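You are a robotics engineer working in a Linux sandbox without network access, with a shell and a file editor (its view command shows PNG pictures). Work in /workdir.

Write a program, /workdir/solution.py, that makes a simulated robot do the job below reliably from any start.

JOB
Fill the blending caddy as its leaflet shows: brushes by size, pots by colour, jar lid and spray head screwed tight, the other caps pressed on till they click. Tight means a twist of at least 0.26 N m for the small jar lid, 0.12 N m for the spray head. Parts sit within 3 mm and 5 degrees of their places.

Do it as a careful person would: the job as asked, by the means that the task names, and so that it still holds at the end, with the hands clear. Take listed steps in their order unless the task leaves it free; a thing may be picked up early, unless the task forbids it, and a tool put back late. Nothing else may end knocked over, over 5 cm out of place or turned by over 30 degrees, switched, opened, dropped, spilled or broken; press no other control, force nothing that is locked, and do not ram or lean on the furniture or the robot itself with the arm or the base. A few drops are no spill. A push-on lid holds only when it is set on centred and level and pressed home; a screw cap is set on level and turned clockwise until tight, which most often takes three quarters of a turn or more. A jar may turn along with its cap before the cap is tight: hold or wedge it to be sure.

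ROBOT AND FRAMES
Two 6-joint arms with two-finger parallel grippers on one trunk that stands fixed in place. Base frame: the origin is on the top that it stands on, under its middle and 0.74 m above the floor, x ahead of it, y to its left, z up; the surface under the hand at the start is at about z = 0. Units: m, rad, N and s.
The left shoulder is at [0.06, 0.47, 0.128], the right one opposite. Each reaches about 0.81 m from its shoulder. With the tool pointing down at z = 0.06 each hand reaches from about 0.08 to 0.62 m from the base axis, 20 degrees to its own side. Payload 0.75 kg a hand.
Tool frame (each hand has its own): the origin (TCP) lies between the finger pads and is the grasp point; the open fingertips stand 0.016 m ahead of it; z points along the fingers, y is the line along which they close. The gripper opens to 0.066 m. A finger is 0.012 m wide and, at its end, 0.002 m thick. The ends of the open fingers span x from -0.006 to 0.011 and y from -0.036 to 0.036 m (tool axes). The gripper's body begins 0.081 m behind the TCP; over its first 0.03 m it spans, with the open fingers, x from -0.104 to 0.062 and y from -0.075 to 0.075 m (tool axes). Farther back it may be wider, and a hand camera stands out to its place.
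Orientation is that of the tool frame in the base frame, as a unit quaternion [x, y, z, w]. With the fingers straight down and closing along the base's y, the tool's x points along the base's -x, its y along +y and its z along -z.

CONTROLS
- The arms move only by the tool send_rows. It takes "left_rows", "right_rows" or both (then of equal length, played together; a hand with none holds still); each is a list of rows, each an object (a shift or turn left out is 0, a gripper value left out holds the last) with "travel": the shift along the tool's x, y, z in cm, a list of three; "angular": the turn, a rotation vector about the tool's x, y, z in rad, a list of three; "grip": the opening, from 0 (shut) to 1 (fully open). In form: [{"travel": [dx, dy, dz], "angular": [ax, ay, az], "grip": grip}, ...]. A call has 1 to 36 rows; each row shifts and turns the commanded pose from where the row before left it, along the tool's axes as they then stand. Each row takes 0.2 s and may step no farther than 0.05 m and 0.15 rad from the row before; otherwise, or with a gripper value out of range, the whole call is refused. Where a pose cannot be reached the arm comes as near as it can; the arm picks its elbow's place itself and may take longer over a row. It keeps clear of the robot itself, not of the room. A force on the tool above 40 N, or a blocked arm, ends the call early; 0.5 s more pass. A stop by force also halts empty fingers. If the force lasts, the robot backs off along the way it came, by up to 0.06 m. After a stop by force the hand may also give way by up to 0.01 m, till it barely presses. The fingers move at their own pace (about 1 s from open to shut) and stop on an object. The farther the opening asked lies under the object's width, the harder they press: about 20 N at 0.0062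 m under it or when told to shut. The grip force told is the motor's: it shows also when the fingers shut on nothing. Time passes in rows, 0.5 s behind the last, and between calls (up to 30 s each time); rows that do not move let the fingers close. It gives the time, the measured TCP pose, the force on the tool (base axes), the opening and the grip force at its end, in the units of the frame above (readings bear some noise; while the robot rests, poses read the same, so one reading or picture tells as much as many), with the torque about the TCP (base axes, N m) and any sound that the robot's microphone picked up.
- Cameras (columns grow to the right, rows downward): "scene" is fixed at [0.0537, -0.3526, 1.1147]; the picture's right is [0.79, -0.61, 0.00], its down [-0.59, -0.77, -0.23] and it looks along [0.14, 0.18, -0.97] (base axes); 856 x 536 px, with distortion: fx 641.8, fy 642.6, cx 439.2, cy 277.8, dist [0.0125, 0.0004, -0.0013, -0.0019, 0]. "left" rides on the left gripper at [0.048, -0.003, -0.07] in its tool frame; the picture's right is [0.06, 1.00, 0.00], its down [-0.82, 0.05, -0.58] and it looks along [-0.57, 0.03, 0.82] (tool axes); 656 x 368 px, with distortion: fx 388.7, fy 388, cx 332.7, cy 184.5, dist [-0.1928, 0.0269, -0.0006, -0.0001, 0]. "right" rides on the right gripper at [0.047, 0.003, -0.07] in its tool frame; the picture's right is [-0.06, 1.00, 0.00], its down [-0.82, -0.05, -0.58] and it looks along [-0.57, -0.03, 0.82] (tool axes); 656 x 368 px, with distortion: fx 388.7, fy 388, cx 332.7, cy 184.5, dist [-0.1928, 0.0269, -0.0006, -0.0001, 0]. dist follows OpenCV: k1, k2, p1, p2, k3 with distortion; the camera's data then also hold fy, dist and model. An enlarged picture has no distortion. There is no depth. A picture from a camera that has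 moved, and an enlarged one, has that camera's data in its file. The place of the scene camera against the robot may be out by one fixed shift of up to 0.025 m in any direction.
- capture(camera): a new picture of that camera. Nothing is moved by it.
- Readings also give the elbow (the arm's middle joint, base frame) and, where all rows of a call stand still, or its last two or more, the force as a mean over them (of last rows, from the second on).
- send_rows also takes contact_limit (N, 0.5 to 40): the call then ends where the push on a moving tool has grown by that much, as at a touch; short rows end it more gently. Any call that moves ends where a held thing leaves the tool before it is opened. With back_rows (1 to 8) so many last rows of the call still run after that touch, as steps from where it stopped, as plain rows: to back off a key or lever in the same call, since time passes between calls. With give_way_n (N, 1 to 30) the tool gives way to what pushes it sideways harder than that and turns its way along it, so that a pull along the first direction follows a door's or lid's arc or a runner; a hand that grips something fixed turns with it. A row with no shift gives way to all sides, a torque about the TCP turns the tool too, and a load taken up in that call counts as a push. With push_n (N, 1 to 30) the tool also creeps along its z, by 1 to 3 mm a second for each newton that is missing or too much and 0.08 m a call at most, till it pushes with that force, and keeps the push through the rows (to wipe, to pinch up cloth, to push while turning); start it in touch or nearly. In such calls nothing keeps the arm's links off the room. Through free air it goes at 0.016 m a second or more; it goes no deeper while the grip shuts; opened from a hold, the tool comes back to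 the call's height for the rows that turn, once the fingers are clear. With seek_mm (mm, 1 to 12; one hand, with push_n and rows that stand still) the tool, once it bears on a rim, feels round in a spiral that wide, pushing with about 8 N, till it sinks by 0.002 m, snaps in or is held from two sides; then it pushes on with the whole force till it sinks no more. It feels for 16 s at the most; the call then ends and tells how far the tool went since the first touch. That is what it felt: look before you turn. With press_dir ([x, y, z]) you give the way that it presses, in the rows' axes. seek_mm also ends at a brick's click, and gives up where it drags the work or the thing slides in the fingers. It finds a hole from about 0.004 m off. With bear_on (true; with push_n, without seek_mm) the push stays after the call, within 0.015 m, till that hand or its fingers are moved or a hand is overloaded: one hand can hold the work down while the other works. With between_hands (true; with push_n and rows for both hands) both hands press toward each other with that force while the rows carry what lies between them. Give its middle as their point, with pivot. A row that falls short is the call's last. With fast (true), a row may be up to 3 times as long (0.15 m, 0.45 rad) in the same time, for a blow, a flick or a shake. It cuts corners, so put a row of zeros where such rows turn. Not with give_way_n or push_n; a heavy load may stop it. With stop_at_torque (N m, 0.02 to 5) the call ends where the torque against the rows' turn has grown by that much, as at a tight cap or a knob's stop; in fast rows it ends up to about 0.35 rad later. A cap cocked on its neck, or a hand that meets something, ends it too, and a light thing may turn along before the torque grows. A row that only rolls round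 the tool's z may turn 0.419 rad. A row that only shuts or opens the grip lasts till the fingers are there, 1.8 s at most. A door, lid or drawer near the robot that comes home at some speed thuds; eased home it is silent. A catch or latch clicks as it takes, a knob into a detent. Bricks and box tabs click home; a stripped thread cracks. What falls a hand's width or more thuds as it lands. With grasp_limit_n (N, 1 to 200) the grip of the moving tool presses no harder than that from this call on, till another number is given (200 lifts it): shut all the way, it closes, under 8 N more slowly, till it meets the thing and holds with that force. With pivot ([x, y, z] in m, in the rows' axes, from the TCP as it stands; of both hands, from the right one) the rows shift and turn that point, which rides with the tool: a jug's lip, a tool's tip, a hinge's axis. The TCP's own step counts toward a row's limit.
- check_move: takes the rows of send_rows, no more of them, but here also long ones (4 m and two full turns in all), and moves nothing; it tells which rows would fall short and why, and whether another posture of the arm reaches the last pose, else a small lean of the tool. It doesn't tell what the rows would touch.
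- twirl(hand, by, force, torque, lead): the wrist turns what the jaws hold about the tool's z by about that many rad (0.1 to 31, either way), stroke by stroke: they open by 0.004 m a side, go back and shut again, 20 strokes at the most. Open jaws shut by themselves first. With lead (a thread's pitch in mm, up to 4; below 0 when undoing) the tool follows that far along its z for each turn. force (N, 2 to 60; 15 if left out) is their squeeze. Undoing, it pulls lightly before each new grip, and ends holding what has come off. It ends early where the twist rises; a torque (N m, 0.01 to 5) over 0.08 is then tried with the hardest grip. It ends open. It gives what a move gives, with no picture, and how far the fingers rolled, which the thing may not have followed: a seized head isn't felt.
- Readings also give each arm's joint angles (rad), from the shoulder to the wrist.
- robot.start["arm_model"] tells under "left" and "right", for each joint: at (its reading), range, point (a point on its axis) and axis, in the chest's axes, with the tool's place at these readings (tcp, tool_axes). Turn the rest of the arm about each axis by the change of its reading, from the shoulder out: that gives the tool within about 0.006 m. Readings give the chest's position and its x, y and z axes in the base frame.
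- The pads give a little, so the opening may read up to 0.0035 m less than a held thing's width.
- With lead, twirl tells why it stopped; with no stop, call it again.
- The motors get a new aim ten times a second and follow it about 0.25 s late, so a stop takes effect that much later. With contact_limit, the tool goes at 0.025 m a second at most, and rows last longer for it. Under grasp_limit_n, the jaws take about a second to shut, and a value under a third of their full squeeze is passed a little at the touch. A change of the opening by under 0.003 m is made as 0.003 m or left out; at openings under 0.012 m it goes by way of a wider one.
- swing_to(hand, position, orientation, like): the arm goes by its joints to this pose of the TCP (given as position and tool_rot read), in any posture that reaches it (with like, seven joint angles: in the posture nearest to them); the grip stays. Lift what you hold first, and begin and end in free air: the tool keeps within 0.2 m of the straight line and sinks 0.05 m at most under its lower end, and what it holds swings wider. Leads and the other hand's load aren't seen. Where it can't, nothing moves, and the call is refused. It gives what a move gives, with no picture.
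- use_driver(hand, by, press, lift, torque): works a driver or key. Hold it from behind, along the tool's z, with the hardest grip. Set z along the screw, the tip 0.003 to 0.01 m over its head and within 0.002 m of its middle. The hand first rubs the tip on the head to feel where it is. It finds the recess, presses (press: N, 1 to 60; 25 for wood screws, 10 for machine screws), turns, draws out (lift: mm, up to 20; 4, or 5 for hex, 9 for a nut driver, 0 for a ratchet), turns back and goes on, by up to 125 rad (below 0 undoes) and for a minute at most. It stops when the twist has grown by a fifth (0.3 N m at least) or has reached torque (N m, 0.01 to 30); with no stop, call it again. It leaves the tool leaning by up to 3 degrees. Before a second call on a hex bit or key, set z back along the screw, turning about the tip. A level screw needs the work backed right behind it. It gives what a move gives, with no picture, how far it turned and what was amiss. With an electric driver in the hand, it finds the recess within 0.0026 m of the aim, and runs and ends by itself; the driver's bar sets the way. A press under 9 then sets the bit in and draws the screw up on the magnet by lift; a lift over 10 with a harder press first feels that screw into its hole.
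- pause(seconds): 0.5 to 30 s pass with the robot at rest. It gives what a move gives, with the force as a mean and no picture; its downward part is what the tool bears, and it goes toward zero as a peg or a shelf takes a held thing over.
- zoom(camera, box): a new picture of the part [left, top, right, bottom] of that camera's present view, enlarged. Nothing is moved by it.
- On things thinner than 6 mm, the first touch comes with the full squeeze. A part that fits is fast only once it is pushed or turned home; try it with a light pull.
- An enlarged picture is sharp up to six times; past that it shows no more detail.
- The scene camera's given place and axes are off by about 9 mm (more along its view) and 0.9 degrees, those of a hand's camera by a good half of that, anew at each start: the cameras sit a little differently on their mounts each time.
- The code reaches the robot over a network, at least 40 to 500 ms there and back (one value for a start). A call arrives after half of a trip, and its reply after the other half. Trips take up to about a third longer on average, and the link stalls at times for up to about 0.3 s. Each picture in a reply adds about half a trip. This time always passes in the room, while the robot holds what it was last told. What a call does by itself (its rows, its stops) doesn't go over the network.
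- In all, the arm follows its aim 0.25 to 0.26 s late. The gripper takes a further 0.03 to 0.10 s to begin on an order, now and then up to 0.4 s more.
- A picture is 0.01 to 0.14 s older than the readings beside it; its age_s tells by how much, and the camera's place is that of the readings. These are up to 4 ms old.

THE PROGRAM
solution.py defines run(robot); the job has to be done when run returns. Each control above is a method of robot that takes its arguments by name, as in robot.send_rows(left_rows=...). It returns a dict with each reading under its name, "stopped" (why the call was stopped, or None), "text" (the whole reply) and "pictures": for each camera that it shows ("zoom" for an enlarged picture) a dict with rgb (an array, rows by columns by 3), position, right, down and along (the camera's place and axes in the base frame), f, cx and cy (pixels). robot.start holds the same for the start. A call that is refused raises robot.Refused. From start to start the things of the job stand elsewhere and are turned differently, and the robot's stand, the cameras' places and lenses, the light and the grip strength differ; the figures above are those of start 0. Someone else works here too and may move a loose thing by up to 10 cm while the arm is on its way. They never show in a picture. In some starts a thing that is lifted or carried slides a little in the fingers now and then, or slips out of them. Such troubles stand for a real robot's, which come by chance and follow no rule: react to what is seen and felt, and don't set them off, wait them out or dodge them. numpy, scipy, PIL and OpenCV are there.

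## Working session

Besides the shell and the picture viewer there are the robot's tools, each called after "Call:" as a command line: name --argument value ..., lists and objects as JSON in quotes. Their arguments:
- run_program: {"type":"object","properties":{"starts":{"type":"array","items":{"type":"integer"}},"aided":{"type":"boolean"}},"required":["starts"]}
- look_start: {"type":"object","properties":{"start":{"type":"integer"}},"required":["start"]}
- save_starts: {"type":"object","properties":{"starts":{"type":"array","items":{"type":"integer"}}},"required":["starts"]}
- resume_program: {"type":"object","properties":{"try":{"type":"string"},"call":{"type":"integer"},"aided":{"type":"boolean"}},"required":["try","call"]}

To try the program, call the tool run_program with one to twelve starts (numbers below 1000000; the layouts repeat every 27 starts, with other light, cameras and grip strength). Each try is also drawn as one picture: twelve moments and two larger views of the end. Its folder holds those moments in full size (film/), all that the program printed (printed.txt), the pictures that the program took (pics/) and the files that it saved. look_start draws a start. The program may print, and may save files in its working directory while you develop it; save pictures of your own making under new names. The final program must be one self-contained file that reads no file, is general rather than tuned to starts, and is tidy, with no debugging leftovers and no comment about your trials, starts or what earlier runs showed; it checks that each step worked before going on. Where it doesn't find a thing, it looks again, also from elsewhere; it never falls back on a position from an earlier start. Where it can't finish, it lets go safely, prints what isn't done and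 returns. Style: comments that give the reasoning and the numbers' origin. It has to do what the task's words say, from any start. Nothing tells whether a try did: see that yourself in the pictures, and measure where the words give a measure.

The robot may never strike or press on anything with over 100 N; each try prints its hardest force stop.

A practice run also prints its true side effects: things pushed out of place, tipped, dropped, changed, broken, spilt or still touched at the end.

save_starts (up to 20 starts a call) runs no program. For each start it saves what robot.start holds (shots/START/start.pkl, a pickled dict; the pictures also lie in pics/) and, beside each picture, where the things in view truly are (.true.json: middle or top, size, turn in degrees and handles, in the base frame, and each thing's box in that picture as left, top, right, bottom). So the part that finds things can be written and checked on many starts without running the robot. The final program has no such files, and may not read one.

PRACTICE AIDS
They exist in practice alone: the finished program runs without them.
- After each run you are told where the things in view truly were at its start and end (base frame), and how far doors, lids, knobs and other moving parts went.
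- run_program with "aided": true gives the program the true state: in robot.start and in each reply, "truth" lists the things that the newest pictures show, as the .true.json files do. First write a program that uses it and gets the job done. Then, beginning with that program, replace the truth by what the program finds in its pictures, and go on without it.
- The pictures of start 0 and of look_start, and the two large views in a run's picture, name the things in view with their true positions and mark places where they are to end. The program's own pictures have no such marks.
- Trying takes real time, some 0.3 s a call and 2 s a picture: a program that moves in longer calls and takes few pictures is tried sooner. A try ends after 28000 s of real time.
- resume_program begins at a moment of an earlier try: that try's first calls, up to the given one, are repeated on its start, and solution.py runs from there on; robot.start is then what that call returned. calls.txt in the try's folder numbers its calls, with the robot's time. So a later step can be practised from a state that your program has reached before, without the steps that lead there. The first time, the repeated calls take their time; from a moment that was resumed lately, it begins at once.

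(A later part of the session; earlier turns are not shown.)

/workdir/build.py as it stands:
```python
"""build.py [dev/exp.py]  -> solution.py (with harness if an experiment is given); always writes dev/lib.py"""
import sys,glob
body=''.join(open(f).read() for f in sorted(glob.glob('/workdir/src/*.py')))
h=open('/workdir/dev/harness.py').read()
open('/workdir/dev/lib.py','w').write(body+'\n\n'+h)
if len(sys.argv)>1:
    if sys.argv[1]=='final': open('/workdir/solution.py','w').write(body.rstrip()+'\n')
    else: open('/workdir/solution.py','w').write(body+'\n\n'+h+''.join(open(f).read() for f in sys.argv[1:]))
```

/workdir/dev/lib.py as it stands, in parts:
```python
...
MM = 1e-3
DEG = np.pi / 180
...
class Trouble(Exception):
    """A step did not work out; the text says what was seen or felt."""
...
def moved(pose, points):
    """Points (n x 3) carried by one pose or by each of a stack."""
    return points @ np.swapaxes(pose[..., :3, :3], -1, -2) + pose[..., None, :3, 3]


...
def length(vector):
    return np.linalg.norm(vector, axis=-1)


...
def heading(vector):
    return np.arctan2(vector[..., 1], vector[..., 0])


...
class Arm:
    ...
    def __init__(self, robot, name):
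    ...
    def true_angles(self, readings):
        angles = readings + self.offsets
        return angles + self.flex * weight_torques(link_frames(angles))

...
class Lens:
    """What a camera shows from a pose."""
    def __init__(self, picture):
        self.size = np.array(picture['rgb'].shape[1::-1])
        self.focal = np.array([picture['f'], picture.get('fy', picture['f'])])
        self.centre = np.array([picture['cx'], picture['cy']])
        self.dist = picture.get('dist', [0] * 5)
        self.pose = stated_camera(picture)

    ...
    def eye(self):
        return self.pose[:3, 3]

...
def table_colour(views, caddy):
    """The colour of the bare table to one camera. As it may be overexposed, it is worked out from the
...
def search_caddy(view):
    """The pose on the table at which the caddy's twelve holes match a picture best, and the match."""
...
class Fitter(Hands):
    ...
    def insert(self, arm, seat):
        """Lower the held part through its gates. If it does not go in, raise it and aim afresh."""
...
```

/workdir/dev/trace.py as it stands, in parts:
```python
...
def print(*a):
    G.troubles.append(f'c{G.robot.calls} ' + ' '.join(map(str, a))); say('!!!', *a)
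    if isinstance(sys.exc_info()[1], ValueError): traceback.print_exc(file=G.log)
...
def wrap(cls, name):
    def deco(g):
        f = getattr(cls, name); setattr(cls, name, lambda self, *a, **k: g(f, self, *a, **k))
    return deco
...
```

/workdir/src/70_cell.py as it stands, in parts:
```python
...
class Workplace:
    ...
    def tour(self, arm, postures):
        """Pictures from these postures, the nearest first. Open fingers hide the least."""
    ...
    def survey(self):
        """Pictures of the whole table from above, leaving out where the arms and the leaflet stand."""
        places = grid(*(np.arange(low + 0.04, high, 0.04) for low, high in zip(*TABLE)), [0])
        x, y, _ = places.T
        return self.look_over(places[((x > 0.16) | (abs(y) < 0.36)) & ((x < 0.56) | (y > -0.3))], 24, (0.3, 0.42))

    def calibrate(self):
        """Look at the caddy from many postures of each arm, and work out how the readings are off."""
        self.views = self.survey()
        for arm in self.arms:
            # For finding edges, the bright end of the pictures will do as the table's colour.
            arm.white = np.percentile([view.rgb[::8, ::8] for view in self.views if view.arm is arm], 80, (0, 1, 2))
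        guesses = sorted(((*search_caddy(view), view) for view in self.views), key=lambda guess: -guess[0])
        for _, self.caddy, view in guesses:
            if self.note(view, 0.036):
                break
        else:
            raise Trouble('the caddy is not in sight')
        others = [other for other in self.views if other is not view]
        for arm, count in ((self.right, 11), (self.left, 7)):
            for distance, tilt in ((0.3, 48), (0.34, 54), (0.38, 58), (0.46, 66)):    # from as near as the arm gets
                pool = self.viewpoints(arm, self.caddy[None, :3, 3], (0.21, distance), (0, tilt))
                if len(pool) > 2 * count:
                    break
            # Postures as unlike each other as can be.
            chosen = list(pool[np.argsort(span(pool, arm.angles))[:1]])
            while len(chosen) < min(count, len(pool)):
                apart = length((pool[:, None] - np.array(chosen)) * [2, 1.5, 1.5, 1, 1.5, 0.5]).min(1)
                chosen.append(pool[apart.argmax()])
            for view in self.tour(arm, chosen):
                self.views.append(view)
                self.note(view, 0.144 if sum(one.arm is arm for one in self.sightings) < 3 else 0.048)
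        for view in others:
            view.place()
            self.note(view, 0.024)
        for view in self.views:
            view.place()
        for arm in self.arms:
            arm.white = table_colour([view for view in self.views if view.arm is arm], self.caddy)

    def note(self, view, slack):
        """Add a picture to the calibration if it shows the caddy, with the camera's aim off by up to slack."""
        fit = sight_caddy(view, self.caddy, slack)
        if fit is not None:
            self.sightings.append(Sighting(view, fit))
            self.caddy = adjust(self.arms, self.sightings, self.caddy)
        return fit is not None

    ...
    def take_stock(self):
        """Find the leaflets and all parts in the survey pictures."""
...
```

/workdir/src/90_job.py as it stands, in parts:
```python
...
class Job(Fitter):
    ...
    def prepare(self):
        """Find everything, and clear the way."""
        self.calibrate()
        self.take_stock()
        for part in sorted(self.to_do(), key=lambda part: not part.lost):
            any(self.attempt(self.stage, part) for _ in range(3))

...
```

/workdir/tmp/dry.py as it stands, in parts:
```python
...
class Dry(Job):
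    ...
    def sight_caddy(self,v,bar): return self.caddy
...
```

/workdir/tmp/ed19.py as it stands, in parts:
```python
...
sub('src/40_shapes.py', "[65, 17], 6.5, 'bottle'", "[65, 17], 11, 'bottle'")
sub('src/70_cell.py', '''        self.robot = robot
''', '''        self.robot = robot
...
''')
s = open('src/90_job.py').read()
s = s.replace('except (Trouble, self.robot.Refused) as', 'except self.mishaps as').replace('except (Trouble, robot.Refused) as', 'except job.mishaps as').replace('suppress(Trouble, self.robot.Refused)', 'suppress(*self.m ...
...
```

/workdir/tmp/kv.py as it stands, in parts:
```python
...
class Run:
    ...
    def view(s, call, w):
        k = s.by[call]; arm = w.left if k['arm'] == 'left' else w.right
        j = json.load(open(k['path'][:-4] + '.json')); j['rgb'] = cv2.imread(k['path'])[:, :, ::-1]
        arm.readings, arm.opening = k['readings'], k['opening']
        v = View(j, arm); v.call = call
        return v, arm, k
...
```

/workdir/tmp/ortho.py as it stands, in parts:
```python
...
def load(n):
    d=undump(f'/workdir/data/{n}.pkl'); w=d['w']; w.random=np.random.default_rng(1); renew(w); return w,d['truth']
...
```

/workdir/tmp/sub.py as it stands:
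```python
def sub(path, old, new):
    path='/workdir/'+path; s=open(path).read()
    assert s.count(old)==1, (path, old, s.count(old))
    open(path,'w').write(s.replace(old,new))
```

```bash
cd /workdir; cat src/20_arm.py; for d in runs/067*; do echo $d; grep -h -E "calibrated|stocked" $d/log.txt | cut -c1-150; done
```

```text
# ------------------------------------------------------------------------------------------------
# The arms
# ------------------------------------------------------------------------------------------------

# Link lengths and joint ranges of robot.start["arm_model"], for joint angles of zero with upper
# arm, forearm and hand all pointing up.
UPPER_ARM = np.array([0.05955, 0, 0.3])
FOREARM = 0.3
HAND = shift([0, 0, 0.1997]) @ twist([0, -0.0008, -0.0008, 0, 0, 0])
JOINT_LOW = np.array([-3.054, -1.815, 0.39, -3.054, 0.2, -3.054])   # elbow and wrist are kept bent one way
JOINT_HIGH = np.array([3.054, 1.221, 3.106, 3.054, 2.199, 3.054])
JOINT_RESERVE = 0.05    # the command leads a joint by up to 0.04 rad and has to stay in range too
FULL_OPENING = 0.066

# Mass (kg), link number and centre of the moving links, as published for this make of arm.
LINK_MASSES = [(0.79, 1, [0.02, 0, 0.2]), (0.74, 3, [0, 0, 0.16]),
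               (0.115, 4, [0, 0, 0.04]), (0.6, 5, [-0.012, 0, 0.11])]
# How far each joint gives way per N m, and how far friction lets it trail its command (rad; at
# the shoulder more with the load). Measured by approaching poses from both sides.
GIVE = np.array([4.3, 2.7, 3.5, 11.5, 9.5, 38]) * 1e-3
FRICTION_LAG = np.array([4.5, 6, 7.3, 2.3, 2, 4.5]) * 1e-3
FRICTION_LAG_PER_LOAD = np.array([0, 0.85, 0, 0, 0, 0]) * 1e-3
MAX_ROWS = 36


def link_frames(angles):
    """The frame behind each of the six joints and that of the tool, from the shoulder."""
    waist = turn(2, angles[..., 0])
    upper = waist @ turn(1, angles[..., 1])
    elbow = upper @ shift(UPPER_ARM) @ turn(1, angles[..., 2])
    fore = elbow @ turn(2, angles[..., 3])
    wrist = fore @ shift(FOREARM * Z) @ turn(1, angles[..., 4])
    roll = wrist @ turn(2, angles[..., 5])
    return np.stack([waist, upper, elbow, fore, wrist, roll, roll @ HAND], -3)


def joint_axes(frames):
    """A point on each joint's axis, and the axis."""
    axes = [frames[..., joint, :3, axis] for joint, axis in enumerate((2, 1, 1, 2, 1, 2))]
    return frames[..., :6, :3, 3], np.stack(axes, -2)


def joint_torques(frames, point, force, moment=0 * Z):
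    """What a force at a point and a moment amount to at each joint."""
    pivots, axes = joint_axes(frames)
    return np.sum(axes * (np.cross(point[..., None, :] - pivots, force) + moment), -1)


def weight_torques(frames):
    return sum(joint_torques(frames, spot(frames[..., link, :, :], centre), -9.81 * mass * Z)
               * (np.arange(6) <= link) for mass, link, centre in LINK_MASSES)


def solve_angles(tool):
    """Joint angles, elbow up, for a tool pose from the shoulder; NaN where it is out of reach."""
    roll = tool @ inverse(HAND)
    wrist = roll[..., :3, 3]
    upper, kink = length(UPPER_ARM), np.arctan2(UPPER_ARM[0], UPPER_ARM[2])
    cosine = (length(wrist) ** 2 - upper ** 2 - FOREARM ** 2) / (2 * upper * FOREARM)
    bend = np.arccos(np.clip(cosine, -1, 1))
    waist = heading(wrist)
    shoulder = (np.arctan2(length(wrist[..., :2]), wrist[..., 2]) - kink
                - np.arctan2(FOREARM * np.sin(bend), upper + FOREARM * np.cos(bend)))
    rest = inverse(turn(2, waist) @ turn(1, shoulder + bend + kink)) @ roll
    angles = np.stack([waist, shoulder, bend + kink, heading(rest[..., :3, 2]),
                       np.arccos(np.clip(rest[..., 2, 2], -1, 1)),
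                       np.arctan2(rest[..., 2, 1], -rest[..., 2, 0])], -1)
    # Nearly stretched (under 0.35 rad of bend), the arm can no longer be steered along its length.
    return np.where(bend[..., None] > 0.35, angles, np.nan)


def span(a, b):
    """About how far the hand's outermost parts move between two postures, in metres."""
    return length((a - b) * [0.5, 0.5, 0.4, 0.22, 0.22, 0.11])


class Arm:
    """One arm, steered by its true joint angles.

    The motors' readings are off by constant angles, and the joints sag and trail their command.
    Calibration gives the first, and the second is added to every command. What is left is a
    scatter of about 0.5 mm at the end of each move, which only short, guided steps get below.
    """

    # Expected size of what calibration finds: joint offsets, flexing per N m at shoulder and
    # elbow, the camera on its mount (turn, shift) and the arm on the table (turn, shift).
    SPREAD = np.r_[[0.04] * 6, [0.001] * 2, [0.008] * 3, [0.006] * 3, [0.002] * 3, [0.003] * 3]

    def __init__(self, robot, name):
        self.robot, self.name = robot, name
        side = 1 if name == 'left' else -1
        self.shoulder = shift([0.06, 0.47 * side, 0.128])
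        self.signs = np.array([-side, 1, 1, -side, 1, -side])    # the left arm is a mirror image
        self.held = None            # the part in the fingers
        self.hold = None            # how it is meant to be held, while the fingers are at it
        self.origin = None          # where it was taken from
        self.first_grasp = None     # its pose in the tool frame when it was taken
        self.grasp = None           # and when it was last seen
        self.sent = None            # the commanded pose, which the rows are relative to
        self.sides = np.zeros(6)    # the way each joint last moved
        self.trim = np.zeros(6)     # what the command lacked at the last fine move
        self.white = None           # the colour of the bare table in this arm's camera
        self.heard = ''             # the sounds since this was last cleared
        self.calibrate(np.zeros(len(self.SPREAD)))
        self.take_readings(robot.start)
        self.goal = self.angles
        picture = robot.start['pictures'][name]
        self.stated_mount = inverse(self.stated_tool(self.readings)) @ stated_camera(picture)
        self.lens = View(picture, self)    # to work out what the camera would show

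    # -- geometry --

    def calibrate(self, errors):
        self.errors = errors
        self.offsets = errors[:6]
        self.flex = np.r_[0, errors[6:8], 0, 0, 0]
        self.mount_error = twist(errors[8:14])
        self.base = self.shoulder @ twist(errors[14:20])

    def true_angles(self, readings):
        angles = readings + self.offsets
        return angles + self.flex * weight_torques(link_frames(angles))

    def tool_at(self, angles):
        return self.base @ link_frames(angles)[..., 6, :, :]

    def stated_tool(self, readings):
        return self.shoulder @ link_frames(readings)[..., 6, :, :]

    def in_range(self, angles):
        """Within the joints' ranges, with the wrist off the waist's axis, which it cannot be steered across."""
        readings, shoulder = angles - self.offsets, angles[..., 1]
        out = UPPER_ARM[0] * np.cos(shoulder) + UPPER_ARM[2] * np.sin(shoulder) + FOREARM * np.sin(shoulder + angles[..., 2])
        return np.all((readings > JOINT_LOW + JOINT_RESERVE) & (readings < JOINT_HIGH - JOINT_RESERVE), -1) & (out > 0.08)

    def angles_for(self, tool):
        """True joint angles for true tool poses; NaN where the arm cannot take them."""
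        angles = solve_angles(inverse(self.base) @ tool)
        angles = wrapped(angles - self.offsets) + self.offsets
        return np.where(self.in_range(angles)[..., None], angles, np.nan)

    @property
    def angles(self):
        return self.true_angles(self.readings)

    @property
    def tool(self):
        return self.tool_at(self.angles)

    @property
    def mount(self):
        return self.stated_mount @ self.mount_error

    def cargo(self):
        return [] if self.held is None else [solid.at(self.tool @ self.grasp) for solid in self.held.shape.bulk]

    def holds_its_width(self):
        """The pads give, so that the opening reads up to 3.5 mm less than the part is wide."""
        return max(self.hold.width - 5 * MM, 0.8 * MM) < self.opening < self.hold.width + 2 * MM

    # -- talking to the robot --

    def take_readings(self, reply):
        """Joint readings come in steps of 0.1 degree; the TCP's 0.1 mm steps sharpen them."""
        coarse = np.array(reply[self.name + '_joint angles'])[[0, 1, 3, 4, 5, 6]] * self.signs
        frames = self.shoulder @ link_frames(coarse)
        pivots, axes = joint_axes(frames)
        lever = np.cross(axes, frames[6, :3, 3] - pivots).T
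        miss = np.array(reply[self.name + '_position']) - frames[6, :3, 3]
        self.readings = coarse + lever.T @ np.linalg.solve(lever @ lever.T + 0.06 ** 2 * np.eye(3), miss)
        self.opening = reply[self.name + '_gripper_width']
        self.moment = np.array(reply[self.name + '_moment'])
        self.heard += ' '.join(line for line in reply['text'].split('\n') if line.startswith('heard'))

    def commands(self, path, sides, load=None):
        """Motor commands that bring the joints to these angles and let the tool bear a load."""
        frames = link_frames(path)
        weight = weight_torques(frames)
        torque = -weight
        if load is not None:
            torque = torque + joint_torques(frames, frames[..., 6, :3, 3], load[:3], load[3:])
        lag = sides * (FRICTION_LAG + FRICTION_LAG_PER_LOAD * abs(torque))
        return path - self.offsets - self.flex * weight + GIVE * torque + lag + self.trim

    def take_hold(self):
        """Command the pose that the arm is in. After a stop the commanded pose isn't known."""
        command = self.commands(self.angles, 0 * self.sides)
        pose = self.stated_tool(command)
        like = np.insert(command * self.signs, 2, 0)
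        try:
            reply = self.robot.swing_to(hand=self.name, position=pose[:3, 3].tolist(), like=like.tolist(),
                                        orientation=Rotation.from_matrix(pose[:3, :3]).as_quat().tolist())
        except self.robot.Refused as refusal:
            raise Trouble(f'the {self.name} arm takes no command: {refusal}')
        self.sent = pose
        self.take_readings(reply)

    def send(self, commands, grips=None):
        """Send motor commands, one per row."""
        if self.sent is None:
            self.take_hold()
        self.send_poses(self.stated_tool(commands), grips)

    def send_poses(self, poses, grips=None):
        """Send tool poses as the robot reckons them, in as many calls as it takes."""
        rows, last = [], self.sent
        for index, pose in enumerate(poses):
            step = untwist(inverse(last) @ pose)
            pieces = int(max(length(step[:3]) / 0.148, length(step[3:]) / 0.049)) + 1
            for piece in range(1, pieces + 1):
                part = untwist(inverse(twist(step * (piece - 1) / pieces)) @ twist(step * piece / pieces))
                rows.append({'travel': (part[3:] * 100).tolist(), 'angular': part[:3].tolist()})
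                if grips is not None:
                    rows[-1]['grip'] = float(np.clip(grips[index] / FULL_OPENING, 0, 1))
            last = pose
        for first in range(0, len(rows), MAX_ROWS):
            self.sent = None
            reply = self.robot.send_rows(**{self.name + '_rows': rows[first:first + MAX_ROWS]})
            self.take_readings(reply)
            if reply['stopped']:
                raise Trouble(f'the {self.name} arm was stopped: {reply["stopped"]}')
        self.sent = last

    # -- moving --

    def timed(self, path, speed):
        """One set of angles per row along a path, starting and ending gently."""
        steps = untwist(inverse(self.tool_at(path[:-1])) @ self.tool_at(path[1:]))
        rows = np.max([length(steps[:, 3:]) / 0.035, length(steps[:, :3]) / 0.135,
                       abs(np.diff(path, axis=0)).max(1) / 0.16], 0) / speed
        along = np.r_[0, np.cumsum(rows + 1e-9)]
        count = int(np.ceil(along[-1] + min(2, along[-1])))
        pace = np.minimum(np.minimum(np.arange(1, count + 1), np.arange(count, 0, -1)), 3)
        marks = np.cumsum(pace) / pace.sum() * along[-1]
        return np.stack([np.interp(marks, along, column) for column in path.T], 1)

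    def follow(self, *legs, speed=1.0, opening=None, load=None, free=True):
        """Go along paths in joint space, slowing down between them. A free move has to arrive."""
        anchor = self.angles
        path = np.vstack([self.timed(leg, speed) for leg in legs])
        self.trim = self.trim * np.exp(-span(anchor, path[-1]) / 0.1)
        sides = []
        for angles in path:
            going = abs(angles - anchor) > 0.003    # less than that is within the scatter
            self.sides = np.where(going, np.sign(angles - anchor), self.sides)
            anchor = np.where(going, angles, anchor)
            sides.append(self.sides)
        self.goal = path[-1]
        self.send(self.commands(path, np.array(sides), load), None if opening is None else [opening] * len(path))
        # Nearly stretched, the arm stops up to 0.02 m short of a posture by friction alone.
        if free and span(self.angles, self.goal) > 0.03:
            self.sent = None
            raise Trouble(f'the {self.name} arm fell short by {span(self.angles, self.goal):.3f} m')

    def guide(self, pose, touching=False, load=None):
        """One short step that also makes up for what the last one missed. It tells how far the
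        tool stays above the pose. Where it may touch something, only a slow drift in height is made up for."""
        now, aim = self.angles, self.tool_at(self.goal)
        if touching:
            aim[2, 3] = np.clip(aim[2, 3], self.tool[2, 3] - 0.4 * MM, self.tool[2, 3] + 0.4 * MM)
        aim, goal = self.angles_for(np.array([aim, pose]))
        if np.isnan([aim, goal]).any():
            raise Trouble(f'the {self.name} arm is at the end of its reach')
        # Gain and ramp were tuned on the arm: they leave about 0.5 mm after four steps.
        self.trim = self.trim + 0.45 * (aim - now)
        self.sides = np.clip((goal - now) / 0.002, -1, 1)
        self.goal = goal
        self.send(self.commands(goal[None], self.sides, load))
        return self.tool[2, 3] - pose[2, 3]

    def ease(self, angles):
        """1 for postures well within the arm's ranges, down to 0 where it is hard to steer."""
        readings = angles - self.offsets
        spare = np.minimum(readings - JOINT_LOW - [0, 0, 0.145, 0, 0, 0], JOINT_HIGH - readings)
        return np.clip(spare / [0.3, 0.3, 0.5, 0.3, 0.35, 0.3], 0, 1).min(-1)

    def line(self, *poses, start=None):
        """The joint path that takes the tool straight from pose to pose."""
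        start = self.angles if start is None else start
        tools, last = [], self.tool_at(start)
        for pose in poses:
            step = untwist(inverse(last) @ pose)
            count = int(max(length(step[:3]) / 0.03, length(step[3:]) / 0.006)) + 1
            tools.append(last @ twist(np.arange(1, count + 1)[:, None] / count * step))
            last = pose
        path = np.vstack([start, self.angles_for(np.concatenate(tools))])
        if not abs(np.diff(path, axis=0)).max() < 0.35:
            raise Trouble(f'the {self.name} arm cannot go straight there')
        return path

    def seek(self):
        """Let the tool feel round for a hole in a small spiral, pressing down lightly."""
        down = -self.tool[2, :3]
        reply = self.robot.send_rows(**{self.name + '_rows': [{}, {}]}, push_n=8, seek_mm=3, press_dir=down.tolist())
        self.take_readings(reply)
        self.sent, self.goal = None, self.angles

    def roll(self, angle):
        """Turn the last joint alone. It tells the moment against that turn, with the joint's friction."""
        if self.sent is None:
            self.take_hold()
        steps = np.linspace(0, angle, int(abs(angle) / 0.14) + 2)[1:]
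        self.send_poses(self.sent @ turn(2, steps))
        self.goal = self.angles
        return -np.sign(angle) * self.moment @ self.stated_tool(self.readings)[:3, 2]

    def grip(self, opening, force=200):
        """Move the fingers only, and wait for them. They squeeze with a force (N), or as hard as they can."""
        if self.sent is None:
            self.take_hold()
        row = {'grip': float(np.clip(opening / FULL_OPENING, 0, 1))}
        reply = self.robot.send_rows(**{self.name + '_rows': [row]}, grasp_limit_n=force)
        self.take_readings(reply)
        if reply['stopped']:
            self.sent = None



runs/067_start191
c91 t214 calibrated 29
c94 t256 stocked [] -0.63 [[0.516, -0.358], [0.52, 0.57]]
    if RESUME is None: f(w); say('stocked', [p.name for p in w.parts.values() if p.lost], round(w.wall, 3), [l[:2, 3].round(3).tolist() for l in w.lea
runs/067_start197
c91 t205 calibrated 29
c143 t364 stocked [] -0.78 [[0.53, -0.513], [0.536, 0.489]]
    if RESUME is None: f(w); say('stocked', [p.name for p in w.parts.values() if p.lost], round(w.wall, 3), [l[:2, 3].round(3).tolist() for l in w.lea
runs/067_start206
c91 t204 calibrated 17
c140 t313 stocked ['green brush', 'cup', 'spray head', 'overcap', 'white pot'] -0.663 [[0.543, -0.361], [0.581, 0.599]]
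    if RESUME is None: f(w); say('stocked', [p.name for p in w.parts.values() if p.lost], round(w.wall, 3), [l[:2, 3].round(3).tolist() for l in w.lea
runs/067_start210
c89 t209 calibrated 29
c92 t250 stocked [] -0.673 [[0.525, -0.403], [0.528, 0.599]]
    if RESUME is None: f(w); say('stocked', [p.name for p in w.parts.values() if p.lost], round(w.wall, 3), [l[:2, 3].round(3).tolist() for l in w.lea
runs/067_start211
c92 t244 calibrated 28
c95 t288 stocked [] -0.68 [[0.512, -0.444], [0.526, 0.589]]
    if RESUME is None: f(w); say('stocked', [p.name for p in w.parts.values() if p.lost], round(w.wall, 3), [l[:2, 3].round(3).tolist() for l in w.lea
runs/067_start212
c92 t201 calibrated 26
c95 t242 stocked [] -0.772 [[0.518, -0.547], [0.535, 0.488]]
    if RESUME is None: f(w); say('stocked', [p.name for p in w.parts.values() if p.lost], round(w.wall, 3), [l[:2, 3].round(3).tolist() for l in w.lea
runs/067_start213
c91 t194 calibrated 26
c94 t236 stocked [] -0.678 [[0.527, -0.383], [0.536, 0.591]]
    if RESUME is None: f(w); say('stocked', [p.name for p in w.parts.values() if p.lost], round(w.wall, 3), [l[:2, 3].round(3).tolist() for l in w.lea
runs/067_start214
c92 t226 calibrated 29
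c95 t267 stocked [] -0.625 [[0.527, -0.346], [0.52, 0.57]]
    if RESUME is None: f(w); say('stocked', [p.name for p in w.parts.values() if p.lost], round(w.wall, 3), [l[:2, 3].round(3).tolist() for l in w.lea
runs/067_start300
c91 t203 calibrated 29
c94 t241 stocked [] -0.63 [[0.474, -0.35], [0.52, 0.57]]
    if RESUME is None: f(w); say('stocked', [p.name for p in w.parts.values() if p.lost], round(w.wall, 3), [l[:2, 3].round(3).tolist() for l in w.lea
runs/067_start301
c91 t195 calibrated 29
c94 t237 stocked [] -0.678 [[0.515, -0.423], [0.529, 0.59]]
    if RESUME is None: f(w); say('stocked', [p.name for p in w.parts.values() if p.lost], round(w.wall, 3), [l[:2, 3].round(3).tolist() for l in w.lea
runs/067_start302
c92 t220 calibrated 28
c95 t260 stocked [] -0.628 [[0.469, -0.332], [0.52, 0.57]]
    if RESUME is None: f(w); say('stocked', [p.name for p in w.parts.values() if p.lost], round(w.wall, 3), [l[:2, 3].round(3).tolist() for l in w.lea
runs/067_start303
c90 t214 calibrated 27
c93 t255 stocked [] -0.73 [[0.533, -0.45], [0.534, 0.54]]
    if RESUME is None: f(w); say('stocked', [p.name for p in w.parts.values() if p.lost], round(w.wall, 3), [l[:2, 3].round(3).tolist() for l in w.lea
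```

```bash
cd /workdir; ls runs/067_start206 | head -30; ls runs/067_start206/pics | wc -l; ls runs/067_start206/pics | head -8; cat tmp/a6.py; tail -5 runs/067_start206/calls.txt; sed -n 60,90p dev/harness.py
```

```text
calls.txt
end.pkl
film
film.png
kept.pkl
log.txt
pics
printed.txt
raw.txt
solution.py
w140.pkl
140
000_left.json
000_left.png
000_right.json
000_right.png
000_scene.json
000_scene.png
006_left.json
006_left.png
from ortho import *
import lib
from kv import mm
def run(n):
    w,T=load(n)
    for a in w.arms: a.white=table_colour([v for v in w.views if v.arm is a],w.caddy)
    rec={}; mer=[]
    g0=lib.Relief.guesses
    def g(s,shape,att,al,c):
        r=g0(s,shape,att,al,60 if c>4 else c)
        if c>4: rec[shape]=r
        return r[:c]
    m0=lib.match
    def m(v,p,pose,b):
        r=m0(v,p,pose,b); mer.append((p,*r)); return r
    lib.Relief.guesses=g; lib.match=m; lib.Workplace.find_mouth=lambda s,f:None
    t=time.time(); w.take_stock(); t=time.time()-t; lib.Relief.guesses=g0; lib.match=m0
    out=[]
    for p in w.parts.values():
        pose=p.pose if p.pose is not None else shift([.376,.235,0])
        mid=lambda q: spot(q,(p.shape.top+p.shape.bottom)/2*Z)
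        k=[i for i,(v,q) in enumerate(rec[p.shape]) if length(mid(q)-mid(pose))<(.05 if 'brush' in p.name else .012)]
        me=max([a or 0 for q,a,b in mer if q is p and b is p.pose],default=0)
        if p.lost or (k and k[0]>6) or me<.34 or p.name=='jar': out.append(f"{p.name}{' LOST'*p.lost} r{k[0] if k else '-'} v{rec[p.shape][k[0]][0] if k else 0:.2f} m{me:.2f}")
    print(n,f'{t:.0f}s',' | '.join(out),flush=True)
    w.views=[]; w.random=None; w.sightings=[]; dump(f'/workdir/data/s{n}.pkl',w) if 'save' in sys.argv else 0
for n in sys.argv[1:]:
    if n!='save': run(int(n))
137 311.0 s send_rows
138 311.1 s capture
139 313.4 s send_rows
140 313.5 s capture
141 342.5 s capture
        if id(d) in memo: return memo[id(d)]
        if isinstance(d, dict) and '__class' in d:
            c = d['__class']
            if c == 'robot': return robot
            if c == 'png': return cv2.imdecode(np.frombuffer(d['data'], np.uint8), 1)
            if c == 'global': return SHAPES[d['name'][1]] if isinstance(d['name'], tuple) else globals()[d['name']]
            o = object.__new__(globals()[c if c not in ('Workplace', 'Hands') else 'Job']); memo[id(d)] = o
            for k, v in d.items():
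                if k not in ('__class', 'eye'): setattr(o, k, go(v))
            return o
        if isinstance(d, dict): return {k: go(v) for k, v in d.items()}
        if isinstance(d, (list, tuple)): return type(d)(go(v) for v in d)
        return d
    o = go(d)
    for v in memo.values():
        if isinstance(v, Workplace) and not hasattr(v, 'back_wall'): v.back_wall = max(.68, v.leaflets[0][0, 3] + .2) if hasattr(v, 'leaflets') else .68
        if isinstance(v, Part) and not hasattr(v, 'askew'): v.askew = False
    for v in memo.values():
        if isinstance(v, View):
            pose = v.pose
            if not getattr(v, 'keep', False): v.place()
    return o


def dump(name, o):
    pickle.dump(freeze(o), open(name, 'wb'))


def undump(name, robot=None):
    return thaw(pickle.load(open(name, 'rb')), robot)
```

```bash
cd /workdir; cat > tmp/cm.py <<'E'
import sys,os,json,glob; sys.path.insert(0,'/workdir/dev')
from lib import *
import lib
d=sys.argv[1]
class A:
    name='x'; readings=np.zeros(6); opening=.066
for f in sorted(glob.glob(d+'/pics/*_left.json')+glob.glob(d+'/pics/*_right.json')):
    j=json.load(open(f)); j['rgb']=cv2.imread(f[:-5]+'.png')[:,:,::-1].copy()
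    v=object.__new__(View); Lens.__init__(v,j); v.rgb=j['rgb']; v.fingers=np.zeros(v.rgb.shape[:2],np.uint8); v.tool=np.eye(4); v.arm=A
    try:
        s,p=search_caddy(v)
        if s>2.2: print(os.path.basename(f)[:5],f'{s:.1f} ({p[0,3]*1e3:.0f} {p[1,3]*1e3:.0f}) {heading(p[:3,0])/DEG:.0f}',end=' | ')
    except Exception as e: print(f,e); break
E
OMP_NUM_THREADS=1 python3 tmp/cm.py runs/067_start206
```

```text
runs/067_start206/pics/000_left.json type object 'A' has no attribute 'white'
```

```bash
cd /workdir; sed -i "s/name='x';/name='x'; white=np.array([200,200,200.]);/" tmp/cm.py; OMP_NUM_THREADS=1 python3 tmp/cm.py runs/067_start206
```

```text
000_r 3.1 (292 -172) -88 | 019_l 3.3 (304 -180) -88 | 021_l 3.3 (306 -184) -88 | 028_l 4.1 (302 -184) -88 | 038_l 3.0 (312 -186) -88 | 058_r 3.8 (302 -178) -88 | 063_r 3.4 (300 -174) -88 | 069_r 5.2 (298 -178) -88 | 071_r 5.6 (304 -186) -88 | 074_r 5.6 (300 -186) -88 | 076_r 4.1 (302 -186) -88 | 079_r 4.6 (302 -182) -88 | 081_r 4.8 (270 -166) -88 | 084_r 4.9 (276 -168) -90 | 086_r 5.4 (274 -168) -88 | 088_r 5.3 (278 -170) -88 | 091_r 3.8 (276 -156) -88 | 095_r 5.4 (282 -176) -90 | 099_l 2.3 (276 -170) -90 | 102_l 2.6 (272 -170) -90 | 111_l 2.2 (276 -164) -90 | 115_l 2.5 (276 -170) -90 | 118_l 3.3 (278 -166) -90 | 124_l 2.5 (278 -176) -90 | 138_l 2.2 (352 -454) 0 | 163_r 2.5 (274 -174) -90 | 165_r 3.1 (276 -176) -90 | 167_r 4.3 (278 -172) -88 | 
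```

```bash
cd /workdir; ls -d runs/*start191; d=$(ls -d runs/06[0-6]*start191 | head -1); head -24 $d/log.txt | cut -c1-170; python3 - <<E
import pickle
k=pickle.load(open('$d/kept.pkl','rb'))
for x in k[:8]:
    print(x['call'],[ (t['centre'],t['yaw']) for t in x['truth'] if t['name']=='blending caddy'])
E
OMP_NUM_THREADS=1 timeout 200 python3 - <<E
import sys; sys.argv=['','$d']
src=open('tmp/cm.py').read().replace("+'/pics/*_right.json')):","+'/pics/*_right.json'))[24:56]:")
exec(src)
E
```

```text
runs/062_start191
runs/063_start191
runs/067_start191
c91 t208 calibrated 29
c94 t244 stocked [] -0.63 [[0.516, -0.358], [0.52, 0.57]]
c94 t244  take overcap right lean -80 head -90 w 21.5 gap 7.0 at (432.7 -217.8 10.3)
c96 t254   sight 101/107 merit 0.75 moved (0.2 -1.1 1.4) turned (0.3 0.6 -0.3)
c101 t261   held w 18.5 off (0.3 -0.0 -1.1) ease 1.0
c104 t266   in hand 59/66 slip (0.1 -0.4 0.8) (-1.2 0.1 0.7) w 18.5
c113 t276   descend touch 4 -> 0.8 side (-0.2 -0.1)
c115 t280 == bridge
c115 t280  take bridge right lean 0 head 90 w 34.0 gap 7.0 at (323.8 -306.0 -1.1)
c117 t288   sight 137/152 merit 0.61 moved (0.4 0.5 0.3) turned (0.0 0.0 -0.1)
c122 t295   held w 33.0 off (0.0 0.0 -0.1) ease 1.0
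c125 t301   in hand 88/97 slip (0.0 -0.3 -0.1) (0.0 0.2 -0.1) w 33.0
c125 t301  insert bridge ease 1.0
c126 t301   in hand 88/97 slip (-0.0 0.0 -0.0) (-0.0 -0.0 0.0) w 33.0
c126 t301   caddy 120/123 seat moved (0.0 -0.1 0.1)
c143 t321   descend touch 16 -> -0.9 side (0.2 -0.1)
c146 t324   seated bridge 137/146 merit 0.72 off (-0.5 0.3 -0.4) (-0.1 0.1 0.1) mid (-0.5 0.3)
c146 t324 == black brush
c146 t324  take black brush right lean -75 head 150 w 17.4 gap 7.0 at (260.3 -522.1 24.9)
c149 t334   sight 104/111 merit 0.77 moved (-1.5 -1.2 -0.1) turned (0.0 -0.0 0.1)
c154 t341   held w 17.2 off (-0.3 0.0 -0.6) ease 1.0
c157 t348   in hand 86/102 slip (-0.1 -0.2 -0.2) (0.4 0.3 -0.4) w 17.2
c157 t348  insert black brush ease 1.0
c158 t348   in hand 84/101 slip (-0.0 -0.0 -0.0) (0.4 -0.0 -0.2) w 17.2
94 [([0.295, -0.12, 0.045], -90.0)]
96 [([0.295, -0.12, 0.045], -90.0)]
104 [([0.295, -0.12, 0.045], -90.0)]
117 [([0.295, -0.12, 0.045], -90.0)]
125 [([0.295, -0.12, 0.045], -90.0)]
126 [([0.295, -0.12, 0.045], -90.0)]
146 [([0.295, -0.12, 0.045], -90.0)]
149 [([0.295, -0.12, 0.045], -90.0)]
066_r 2.6 (296 -114) -88 | 072_r 4.7 (298 -118) -90 | 074_r 4.2 (300 -106) -88 | 077_r 5.0 (288 -112) -88 | 080_r 4.1 (280 -114) -88 | 082_r 5.2 (294 -106) -88 | 085_r 5.5 (292 -116) -88 | 087_r 4.3 (294 -114) -90 | 089_r 4.2 (298 -114) -90 | 092_r 6.1 (296 -108) -88 | 095_r 5.0 (292 -116) -88 | 097_r 4.5 (286 -110) -88 | 101_l 3.7 (302 -130) -90 | 104_l 4.1 (290 -134) -90 | 106_l 4.8 (302 -126) -90 | 109_l 3.8 (302 -126) -90 | 113_l 5.0 (290 -122) -92 | 115_l 4.2 (296 -122) -92 | 117_l 4.8 (298 -124) -92 | 124_r 2.2 (290 -116) -88 | 
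```

```bash
cd /workdir; d=runs/063_start191; head -12 $d/log.txt | cut -c1-170; grep -n '!!!' runs/062_start191/log.txt $d/log.txt| head -8 | cut -c1-200;  python3 - <<E
import pickle
for d in ('runs/062_start191','runs/063_start191'):
  k=pickle.load(open(d+'/kept.pkl','rb')); last=None
  for x in k:
    c=[ (t['centre'],t['yaw']) for t in x['truth'] if t['name']=='blending caddy']
    if c and c!=last: print(d[5:8],x['call'],c); last=c
E
```

```text
c91 t212 calibrated 29
c94 t254 stocked [] -0.63 [[0.516, -0.358], [0.52, 0.57]]
c94 t254 == bridge
c94 t254  take bridge right lean 0 head 90 w 34.0 gap 7.0 at (323.9 -305.8 0.2)
c95 t258 SHORT from [ 1.09 -0.07  2.12 -0.55  0.77  2.2 ] goal [ 0.55 -0.01  2.13  0.    1.02  0.57] at [ 0.62 -0.04  2.1   0.04  1.01  0.58] ["right joints allow a turn 
c95 t258 !!! Trouble: the right arm fell short by 0.041 m.
c106 t278   fit caddy 91/2080 (3.0 -2.4 -0.1) (4.5)
c106 t278   fit caddy 1818/1916 (49.0 -27.7 -0.2) (-8.7)
c106 t278   fit caddy 712/2015 (-16.3 -17.7 -0.3) (-8.7)
c106 t278   fit caddy 627/1490 (114.3 -37.7 -0.3) (-8.7)
c106 t278 search bridge
c122 t303  found {'bridge': '(-0.0 -39.7 0.0) up 1.00 z 0.005', 'red brush': '(-0.7 -16.3 0.6) up -0.01 z 0.022', 'green brush': '(-1.5 -16.8 1.1) up -0.02 z 0.020'}
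runs/062_start191/log.txt:369:c1373 t1933 !!! Trouble: the closed jar does not go in.
runs/062_start191/log.txt:549:c2000 t2945 !!! The caddy is filled.
runs/063_start191/log.txt:6:c95 t258 !!! Trouble: the right arm fell short by 0.041 m.
runs/063_start191/log.txt:14:c122 t303 !!! Trouble: neither hand can get at the bridge.
runs/063_start191/log.txt:19:c148 t357 !!! Trouble: neither hand can get at the bridge.
runs/063_start191/log.txt:24:c176 t419 !!! Trouble: neither hand can get at the bridge.
runs/063_start191/log.txt:29:c205 t490 !!! Trouble: neither hand can get at the bridge.
runs/063_start191/log.txt:34:c234 t552 !!! Trouble: neither hand can get at the bridge.
062 94 [([0.295, -0.12, 0.045], -90.0)]
063 94 [([0.235, -0.12, 0.045], -90.0)]
063 98 [([0.267, -0.169, 0.045], -99.0)]
```

```bash
cd /workdir; python3 - <<'E'
import sys; sys.path.insert(0,'tmp')
from sub import sub
sub('src/70_cell.py', '''    def calibrate(self):
        """Look at the caddy from many postures of each arm, and work out how the readings are off."""
        self.views = self.survey()
        for arm in self.arms:
''', '''    def calibrate(self):
        """Work out how the arms' readings are off. If someone moves the caddy meanwhile, that passes for
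        an error of theirs. So its first picture is taken again, and all is repeated if the two disagree."""
        for _ in range(3):
            first = self.circle_caddy()
            before = first.pose @ self.sightings[0].caddy
            fits = [sight_caddy(view, before, 0.012) for view in self.tour(first.arm, [first.arm.true_angles(first.readings)])]
            if all(fit is not None and length((fit.pose - before)[:2, 3]) < 5 * MM for fit in fits):
                return
            print('Trouble: the caddy has been moved.')
        raise Trouble('the caddy does not stay in its place')

    def circle_caddy(self):
        """Look at the caddy from many postures of each arm, and calibrate them by it. It gives the first picture used."""
        for arm in self.arms:
            arm.calibrate(0 * arm.errors)
        self.views, self.sightings = self.survey(), []
        for arm in self.arms:
''')
sub('src/70_cell.py', '''        for _, self.caddy, view in guesses:
            if self.note(view, 0.036):
                break
        else:
            raise Trouble('the caddy is not in sight')
        others = [other for other in self.views if other is not view]
''', '''        for _, self.caddy, first in guesses:
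            if self.note(first, 0.036):
                break
        else:
            raise Trouble('the caddy is not in sight')
        others = [view for view in self.views if view is not first]
''')
sub('src/70_cell.py', '''            arm.white = table_colour([view for view in self.views if view.arm is arm], self.caddy)
''', '''            arm.white = table_colour([view for view in self.views if view.arm is arm], self.caddy)
        return first
''')
sub('src/90_job.py', '''        self.take_stock()
        for part in sorted''', '''        self.take_stock()
        self.jostled = True    # that took minutes, in which someone may have moved the caddy
        for part in sorted''')
E
python3 build.py dev/trace.py; cat tmp/dry.py | head -40
```

```text
from ortho import *
import lib
class Fake:
    class Refused(Exception): pass
STATE={}
def put(arm,angles):
    r=angles-arm.offsets
    for _ in range(3): r=r+angles-arm.true_angles(r)
    arm.readings=r; arm.goal=angles
def follow(self,*legs,speed=1.,opening=None,load=None,free=True):
    STATE['t']+=.2*sum(len(self.timed(l,speed)) for l in legs)+.7; put(self,legs[-1][-1])
    if opening is not None: self.opening=opening
def guide(self,pose,touching=False,load=None):
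    a=self.angles_for(pose)
    if np.isnan(a).any(): raise Trouble('end of reach')
    put(self,a); return 0
def grip(self,o,force=0): self.opening=o if o else self.hold.width-.001
Arm.follow,Arm.guide,Arm.grip,Arm.take_hold=follow,guide,grip,lambda s:None
def roll(self,a): self.readings=self.readings+a*np.eye(6)[5]; return 0
Arm.roll=roll
def lean(h): return np.degrees(np.arctan2(-h.pose[2,0],-h.pose[2,2]))
class Dry(Job):
    def picture(self,arm): return None
    def sight_part(self,v,part): return part.pose
    def sight_held(self,arm,v): return 1
    def find_caddy(self): self.jostled=False
    def fit_caddy(self,v,p): return type('F',(),dict(count=0,share=0))
    def sight_caddy(self,v,bar): return self.caddy
    def sight_brush(self,part):
        self.look_down_on(spot(self.seat_of(part),part.shape.top*Z)); k=part.name,self.parts['white lid'].seated
        part.askew=k not in STATE; STATE[k]=1
        if part.askew: part.pose=self.seat_of(part)@part.shape.leaning(.007*circle(16)[self.random.integers(16)])@turn(2,self.random.uniform(-.2,.2))
    def seen_seated(self,views,part,bar): return True
    def calibrate(self): pass
    def take_stock(self): pass
    def sight_foot(self,h,v,p): return p
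    def search(self,part): part.lost=False
    def descend(self,arm,tool,touch,passed=-np.inf):
        h=max(passed-.001,0); arm.guide(shift(h*Z)@tool); return h
    def press(self,arm,tool): arm.held.snaps=False
```

```bash
cd /workdir; cat > dev/e18.py <<'E'


class Stop(Exception): pass
@wrap(Job, 'straighten')
def _(f, w, brushes):
    f(w, brushes); raise Trouble('stop')
E
python3 build.py dev/trace.py dev/e18.py; python3 -c "import ast;ast.parse(open('solution.py').read())"
```

```text
(no output)
```

Call:
run_program --starts '[206,191]' --aided true

```text
start 206: the program ran to its end; ended at 936 s after 672 calls; force stops 0; side effects: none; picture: runs/068_start206/film.png
truly, at the start (base frame, m): blending caddy middle [0.304, -0.175, 0.045], turned -89.0 degrees; white paint pot middle [0.269, 0.031, 0.022], turned -96.0 degrees; teal paint pot middle [0.115, 0.078, 0.022], turned -104.0 degrees; blue paint pot middle [0.205, 0.038, 0.022], turned -81.0 degrees; purple paint pot middle [0.258, 0.105, 0.022], turned -85.0 degrees; small mist bottle middle [0.137, 0.231, 0.037], turned 115.0 degrees; small retarder jar middle [0.459, 0.168, 0.031], turned -65.0 degrees; rinse cup middle [0.087, -0.06, 0.033], turned -7.0 degrees; brush bridge middle [0.345, -0.355, 0.005], turned 0.0 degrees; white blending brush middle [0.319, -0.523, 0.018], turned 99.0 degrees; green blending brush middle [0.304, -0.421, 0.019], turned 99.0 degrees; blue blending brush middle [0.339, -0.628, 0.02], turned 99.0 degrees; red blending brush middle [0.317, -0.473, 0.021], turned 99.0 degrees; black blending brush middle [0.336, -0.575, 0.021], turned 99.0 degrees; white pot lid middle [0.343, 0.196, 0.006], turned -106.0 degrees; teal pot lid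 middle [0.357, 0.02, 0.006], turned -90.0 degrees
truly, at the end (base frame, m): blending caddy middle [0.304, -0.175, 0.045], turned -89.0 degrees; white paint pot middle [0.269, 0.031, 0.022], turned -96.0 degrees; teal paint pot middle [0.115, 0.078, 0.022], turned -104.0 degrees; blue paint pot middle [0.205, 0.038, 0.022], turned -81.0 degrees; purple paint pot middle [0.258, 0.105, 0.022], turned -85.0 degrees; small mist bottle middle [0.137, 0.231, 0.037], turned 115.0 degrees; small retarder jar middle [0.459, 0.168, 0.031], turned -65.0 degrees; rinse cup middle [0.087, -0.06, 0.033], turned -7.0 degrees; brush bridge middle [0.379, -0.173, 0.079], turned -89.0 degrees; white blending brush middle [0.377, -0.079, 0.116], turned 91.0 degrees; green blending brush middle [0.377, -0.117, 0.117], turned 88.0 degrees; blue blending brush middle [0.379, -0.159, 0.119], turned 91.0 degrees; red blending brush middle [0.379, -0.207, 0.122], turned 94.0 degrees; black blending brush middle [0.38, -0.264, 0.124], turned 91.0 degrees; white pot lid middle [0.343, 0.196, 0.006], turned -106.0 degrees; teal pot lid middle [0.357, 0.02, 0.006], turned -90.0 degrees
whi 1.3/0/-1 | gre 1.1/0/-4 | blu 1.2/0/-1 | red 0.9/0/2 | bla 1.9/0/-1
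[c672 p154 sim 935 real 816 wait 704] cpu 114 white brush:1+ | ~bla ~blu ~bla ~blu ~bla ~bla ~bla ~bla
c670 Giving up: stop.
c671 Not done: cup, jar, bottle, jar lid, spray head, overcap, purple pot, blue pot, teal pot, white pot, purple lid, blue lid, teal lid, white lid.

start 191: the program ran to its end; ended at 985 s after 620 calls; force stops 0; side effects: none; picture: runs/068_start191/film.png
truly, at the start (base frame, m): blending caddy middle [0.295, -0.12, 0.045], turned -90.0 degrees; white paint pot middle [0.278, 0.084, 0.022], turned -91.0 degrees; teal paint pot middle [0.107, 0.133, 0.022], turned -99.0 degrees; blue paint pot middle [0.193, 0.101, 0.022], turned 59.0 degrees; purple paint pot middle [0.284, 0.147, 0.022], turned -96.0 degrees; small mist bottle middle [0.516, 0.252, 0.037], turned 174.0 degrees; small retarder jar middle [0.425, 0.217, 0.031], turned -115.0 degrees; rinse cup middle [0.096, -0.084, 0.033], turned -145.0 degrees; brush bridge middle [0.328, -0.305, 0.005], turned -1.0 degrees; white blending brush middle [0.367, -0.462, 0.018], turned 93.0 degrees; green blending brush middle [0.364, -0.36, 0.019], turned 93.0 degrees; blue blending brush middle [0.376, -0.569, 0.02], turned 93.0 degrees; red blending brush middle [0.371, -0.412, 0.021], turned 93.0 degrees; black blending brush middle [0.379, -0.516, 0.021], turned 93.0 degrees; white pot lid middle [0.333, 0.248, 0.006], turned -109.0 degrees; teal pot lid middle [0.376, 0.068, 0.006], turned -98.0 degrees
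truly, at the end (base frame, m): blending caddy middle [0.295, -0.12, 0.045], turned -90.0 degrees; white paint pot middle [0.278, 0.084, 0.022], turned -91.0 degrees; teal paint pot middle [0.107, 0.133, 0.022], turned -99.0 degrees; blue paint pot middle [0.193, 0.101, 0.022], turned 59.0 degrees; purple paint pot middle [0.284, 0.147, 0.022], turned -96.0 degrees; small mist bottle middle [0.516, 0.252, 0.037], turned 174.0 degrees; small retarder jar middle [0.425, 0.217, 0.031], turned -115.0 degrees; rinse cup middle [0.096, -0.084, 0.033], turned -145.0 degrees; brush bridge middle [0.37, -0.119, 0.079], turned -90.0 degrees; white blending brush middle [0.37, -0.025, 0.116], turned 91.0 degrees; green blending brush middle [0.369, -0.064, 0.117], turned 90.0 degrees; blue blending brush middle [0.37, -0.105, 0.119], turned 90.0 degrees; red blending brush middle [0.37, -0.154, 0.122], turned 90.0 degrees; black blending brush middle [0.37, -0.21, 0.124], turned 90.0 degrees; white pot lid middle [0.333, 0.248, 0.006], turned -109.0 degrees; teal pot lid middle [0.376, 0.068, 0.006], turned -98.0 degrees
whi 0.2/0/1 | gre 1.4/0/0 | blu 0.1/0/0 | red 0.1/0/0 | bla 0.1/0/0
[c620 p142 sim 984 real 830 wait 725] cpu 105 | ~bla ~red ~bla ~bla ~bla ~bla
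c618 Giving up: stop.
c619 Not done: cup, jar, bottle, jar lid, spray head, overcap, purple pot, blue pot, teal pot, white pot, purple lid, blue lid, teal lid, white lid.
```

```bash
cd /workdir; for s in 206 191; do sed -n '/== straighten/,$p' runs/068_start$s/log.txt | grep -E "top black|pinch|!!!|ASKEW" | cut -d' ' -f1,3- | cut -c1-110; done
```

```text
c487   top black brush m 0.69 lean (2.3 6.4) spin -0.1 ASKEW true (1.1 1.6) tilt 2 yaw 0
c487   pinch right z 112 lean 55 head -110
c504   top blue brush m 0.68 lean (8.6 1.0) spin 0.4 ASKEW true (4.1 0.3) tilt 3 yaw 0
c504   pinch right z 112 lean 55 head 180
c524   top black brush m 0.77 lean (0.9 5.1) spin 0.3 ASKEW true (0.3 1.4) tilt 1 yaw 0
c524   pinch right z 183 lean -10 head 90
c541   top blue brush m 0.62 lean (6.0 1.7) spin -0.2 ASKEW true (3.2 0.4) tilt 2 yaw 0
c541   pinch right z 112 lean 65 head -170
c560   top black brush m 0.82 lean (5.7 2.1) spin 0.9 ASKEW true (3.2 -0.6) tilt 2 yaw 1
c560   pinch right z 112 lean 55 head 180
c586   top black brush m 0.70 lean (0.1 7.1) spin 0.4 ASKEW true (0.2 2.5) tilt 2 yaw 0
c586   pinch right z 183 lean -10 head 90
c610   top black brush m 0.81 lean (4.0 2.6) spin 0.4 ASKEW true (2.2 0.4) tilt 1 yaw 0
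c610   pinch right z 112 lean 65 head -130
c634   top black brush m 0.61 lean (-0.4 -5.7) spin -0.1 ASKEW true (-0.0 -3.4) tilt 1 yaw 0
c634   pinch right z 183 lean 10 head -90
c658   top black brush m 0.70 lean (1.0 -0.2) spin -0.0 true (1.0 -1.4) tilt 0 yaw 0
c670 !!! Giving up: stop.
c671 !!! Not done: cup, jar, bottle, jar lid, spray head, overcap, purple pot, blue pot, teal pot, white pot, 
c477   top black brush m 0.70 lean (1.5 8.0) spin 0.1 ASKEW true (-0.1 3.1) tilt 2 yaw 0
c477   pinch right z 112 lean 55 head -100
c489   top red brush m 0.64 lean (-1.3 8.3) spin 1.0 ASKEW true (-1.1 3.0) tilt 2 yaw 1
c489   pinch right z 183 lean -30 head 90
c510   top black brush m 0.71 lean (1.8 6.4) spin 2.0 ASKEW true (-0.0 2.0) tilt 2 yaw 2
c510   pinch right z 112 lean -55 head 80
c534   top black brush m 0.67 lean (-1.4 -9.6) spin -0.5 ASKEW true (-1.0 -3.9) tilt 3 yaw 0
c534   pinch right z 183 lean -10 head 90
c558   top black brush m 0.72 lean (-0.3 -4.1) spin 0.1 ASKEW true (-1.1 -1.9) tilt 1 yaw 0
c558   pinch right z 183 lean 20 head -90
c582   top black brush m 0.71 lean (4.3 -0.5) spin 0.6 ASKEW true (1.9 0.1) tilt 1 yaw 1
c582   pinch right z 112 lean 75 head 180
c606   top black brush m 0.78 lean (0.2 0.8) spin 0.6 true (-0.1 0.1) tilt 0 yaw 0
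c618 !!! Giving up: stop.
c619 !!! Not done: cup, jar, bottle, jar lid, spray head, overcap, purple pot, blue pot, teal pot, white pot, 
```

```bash
cd /workdir; python3 build.py dev/trace.py; cp -r src tmp/src_c17a
```

```text
(no output)
```

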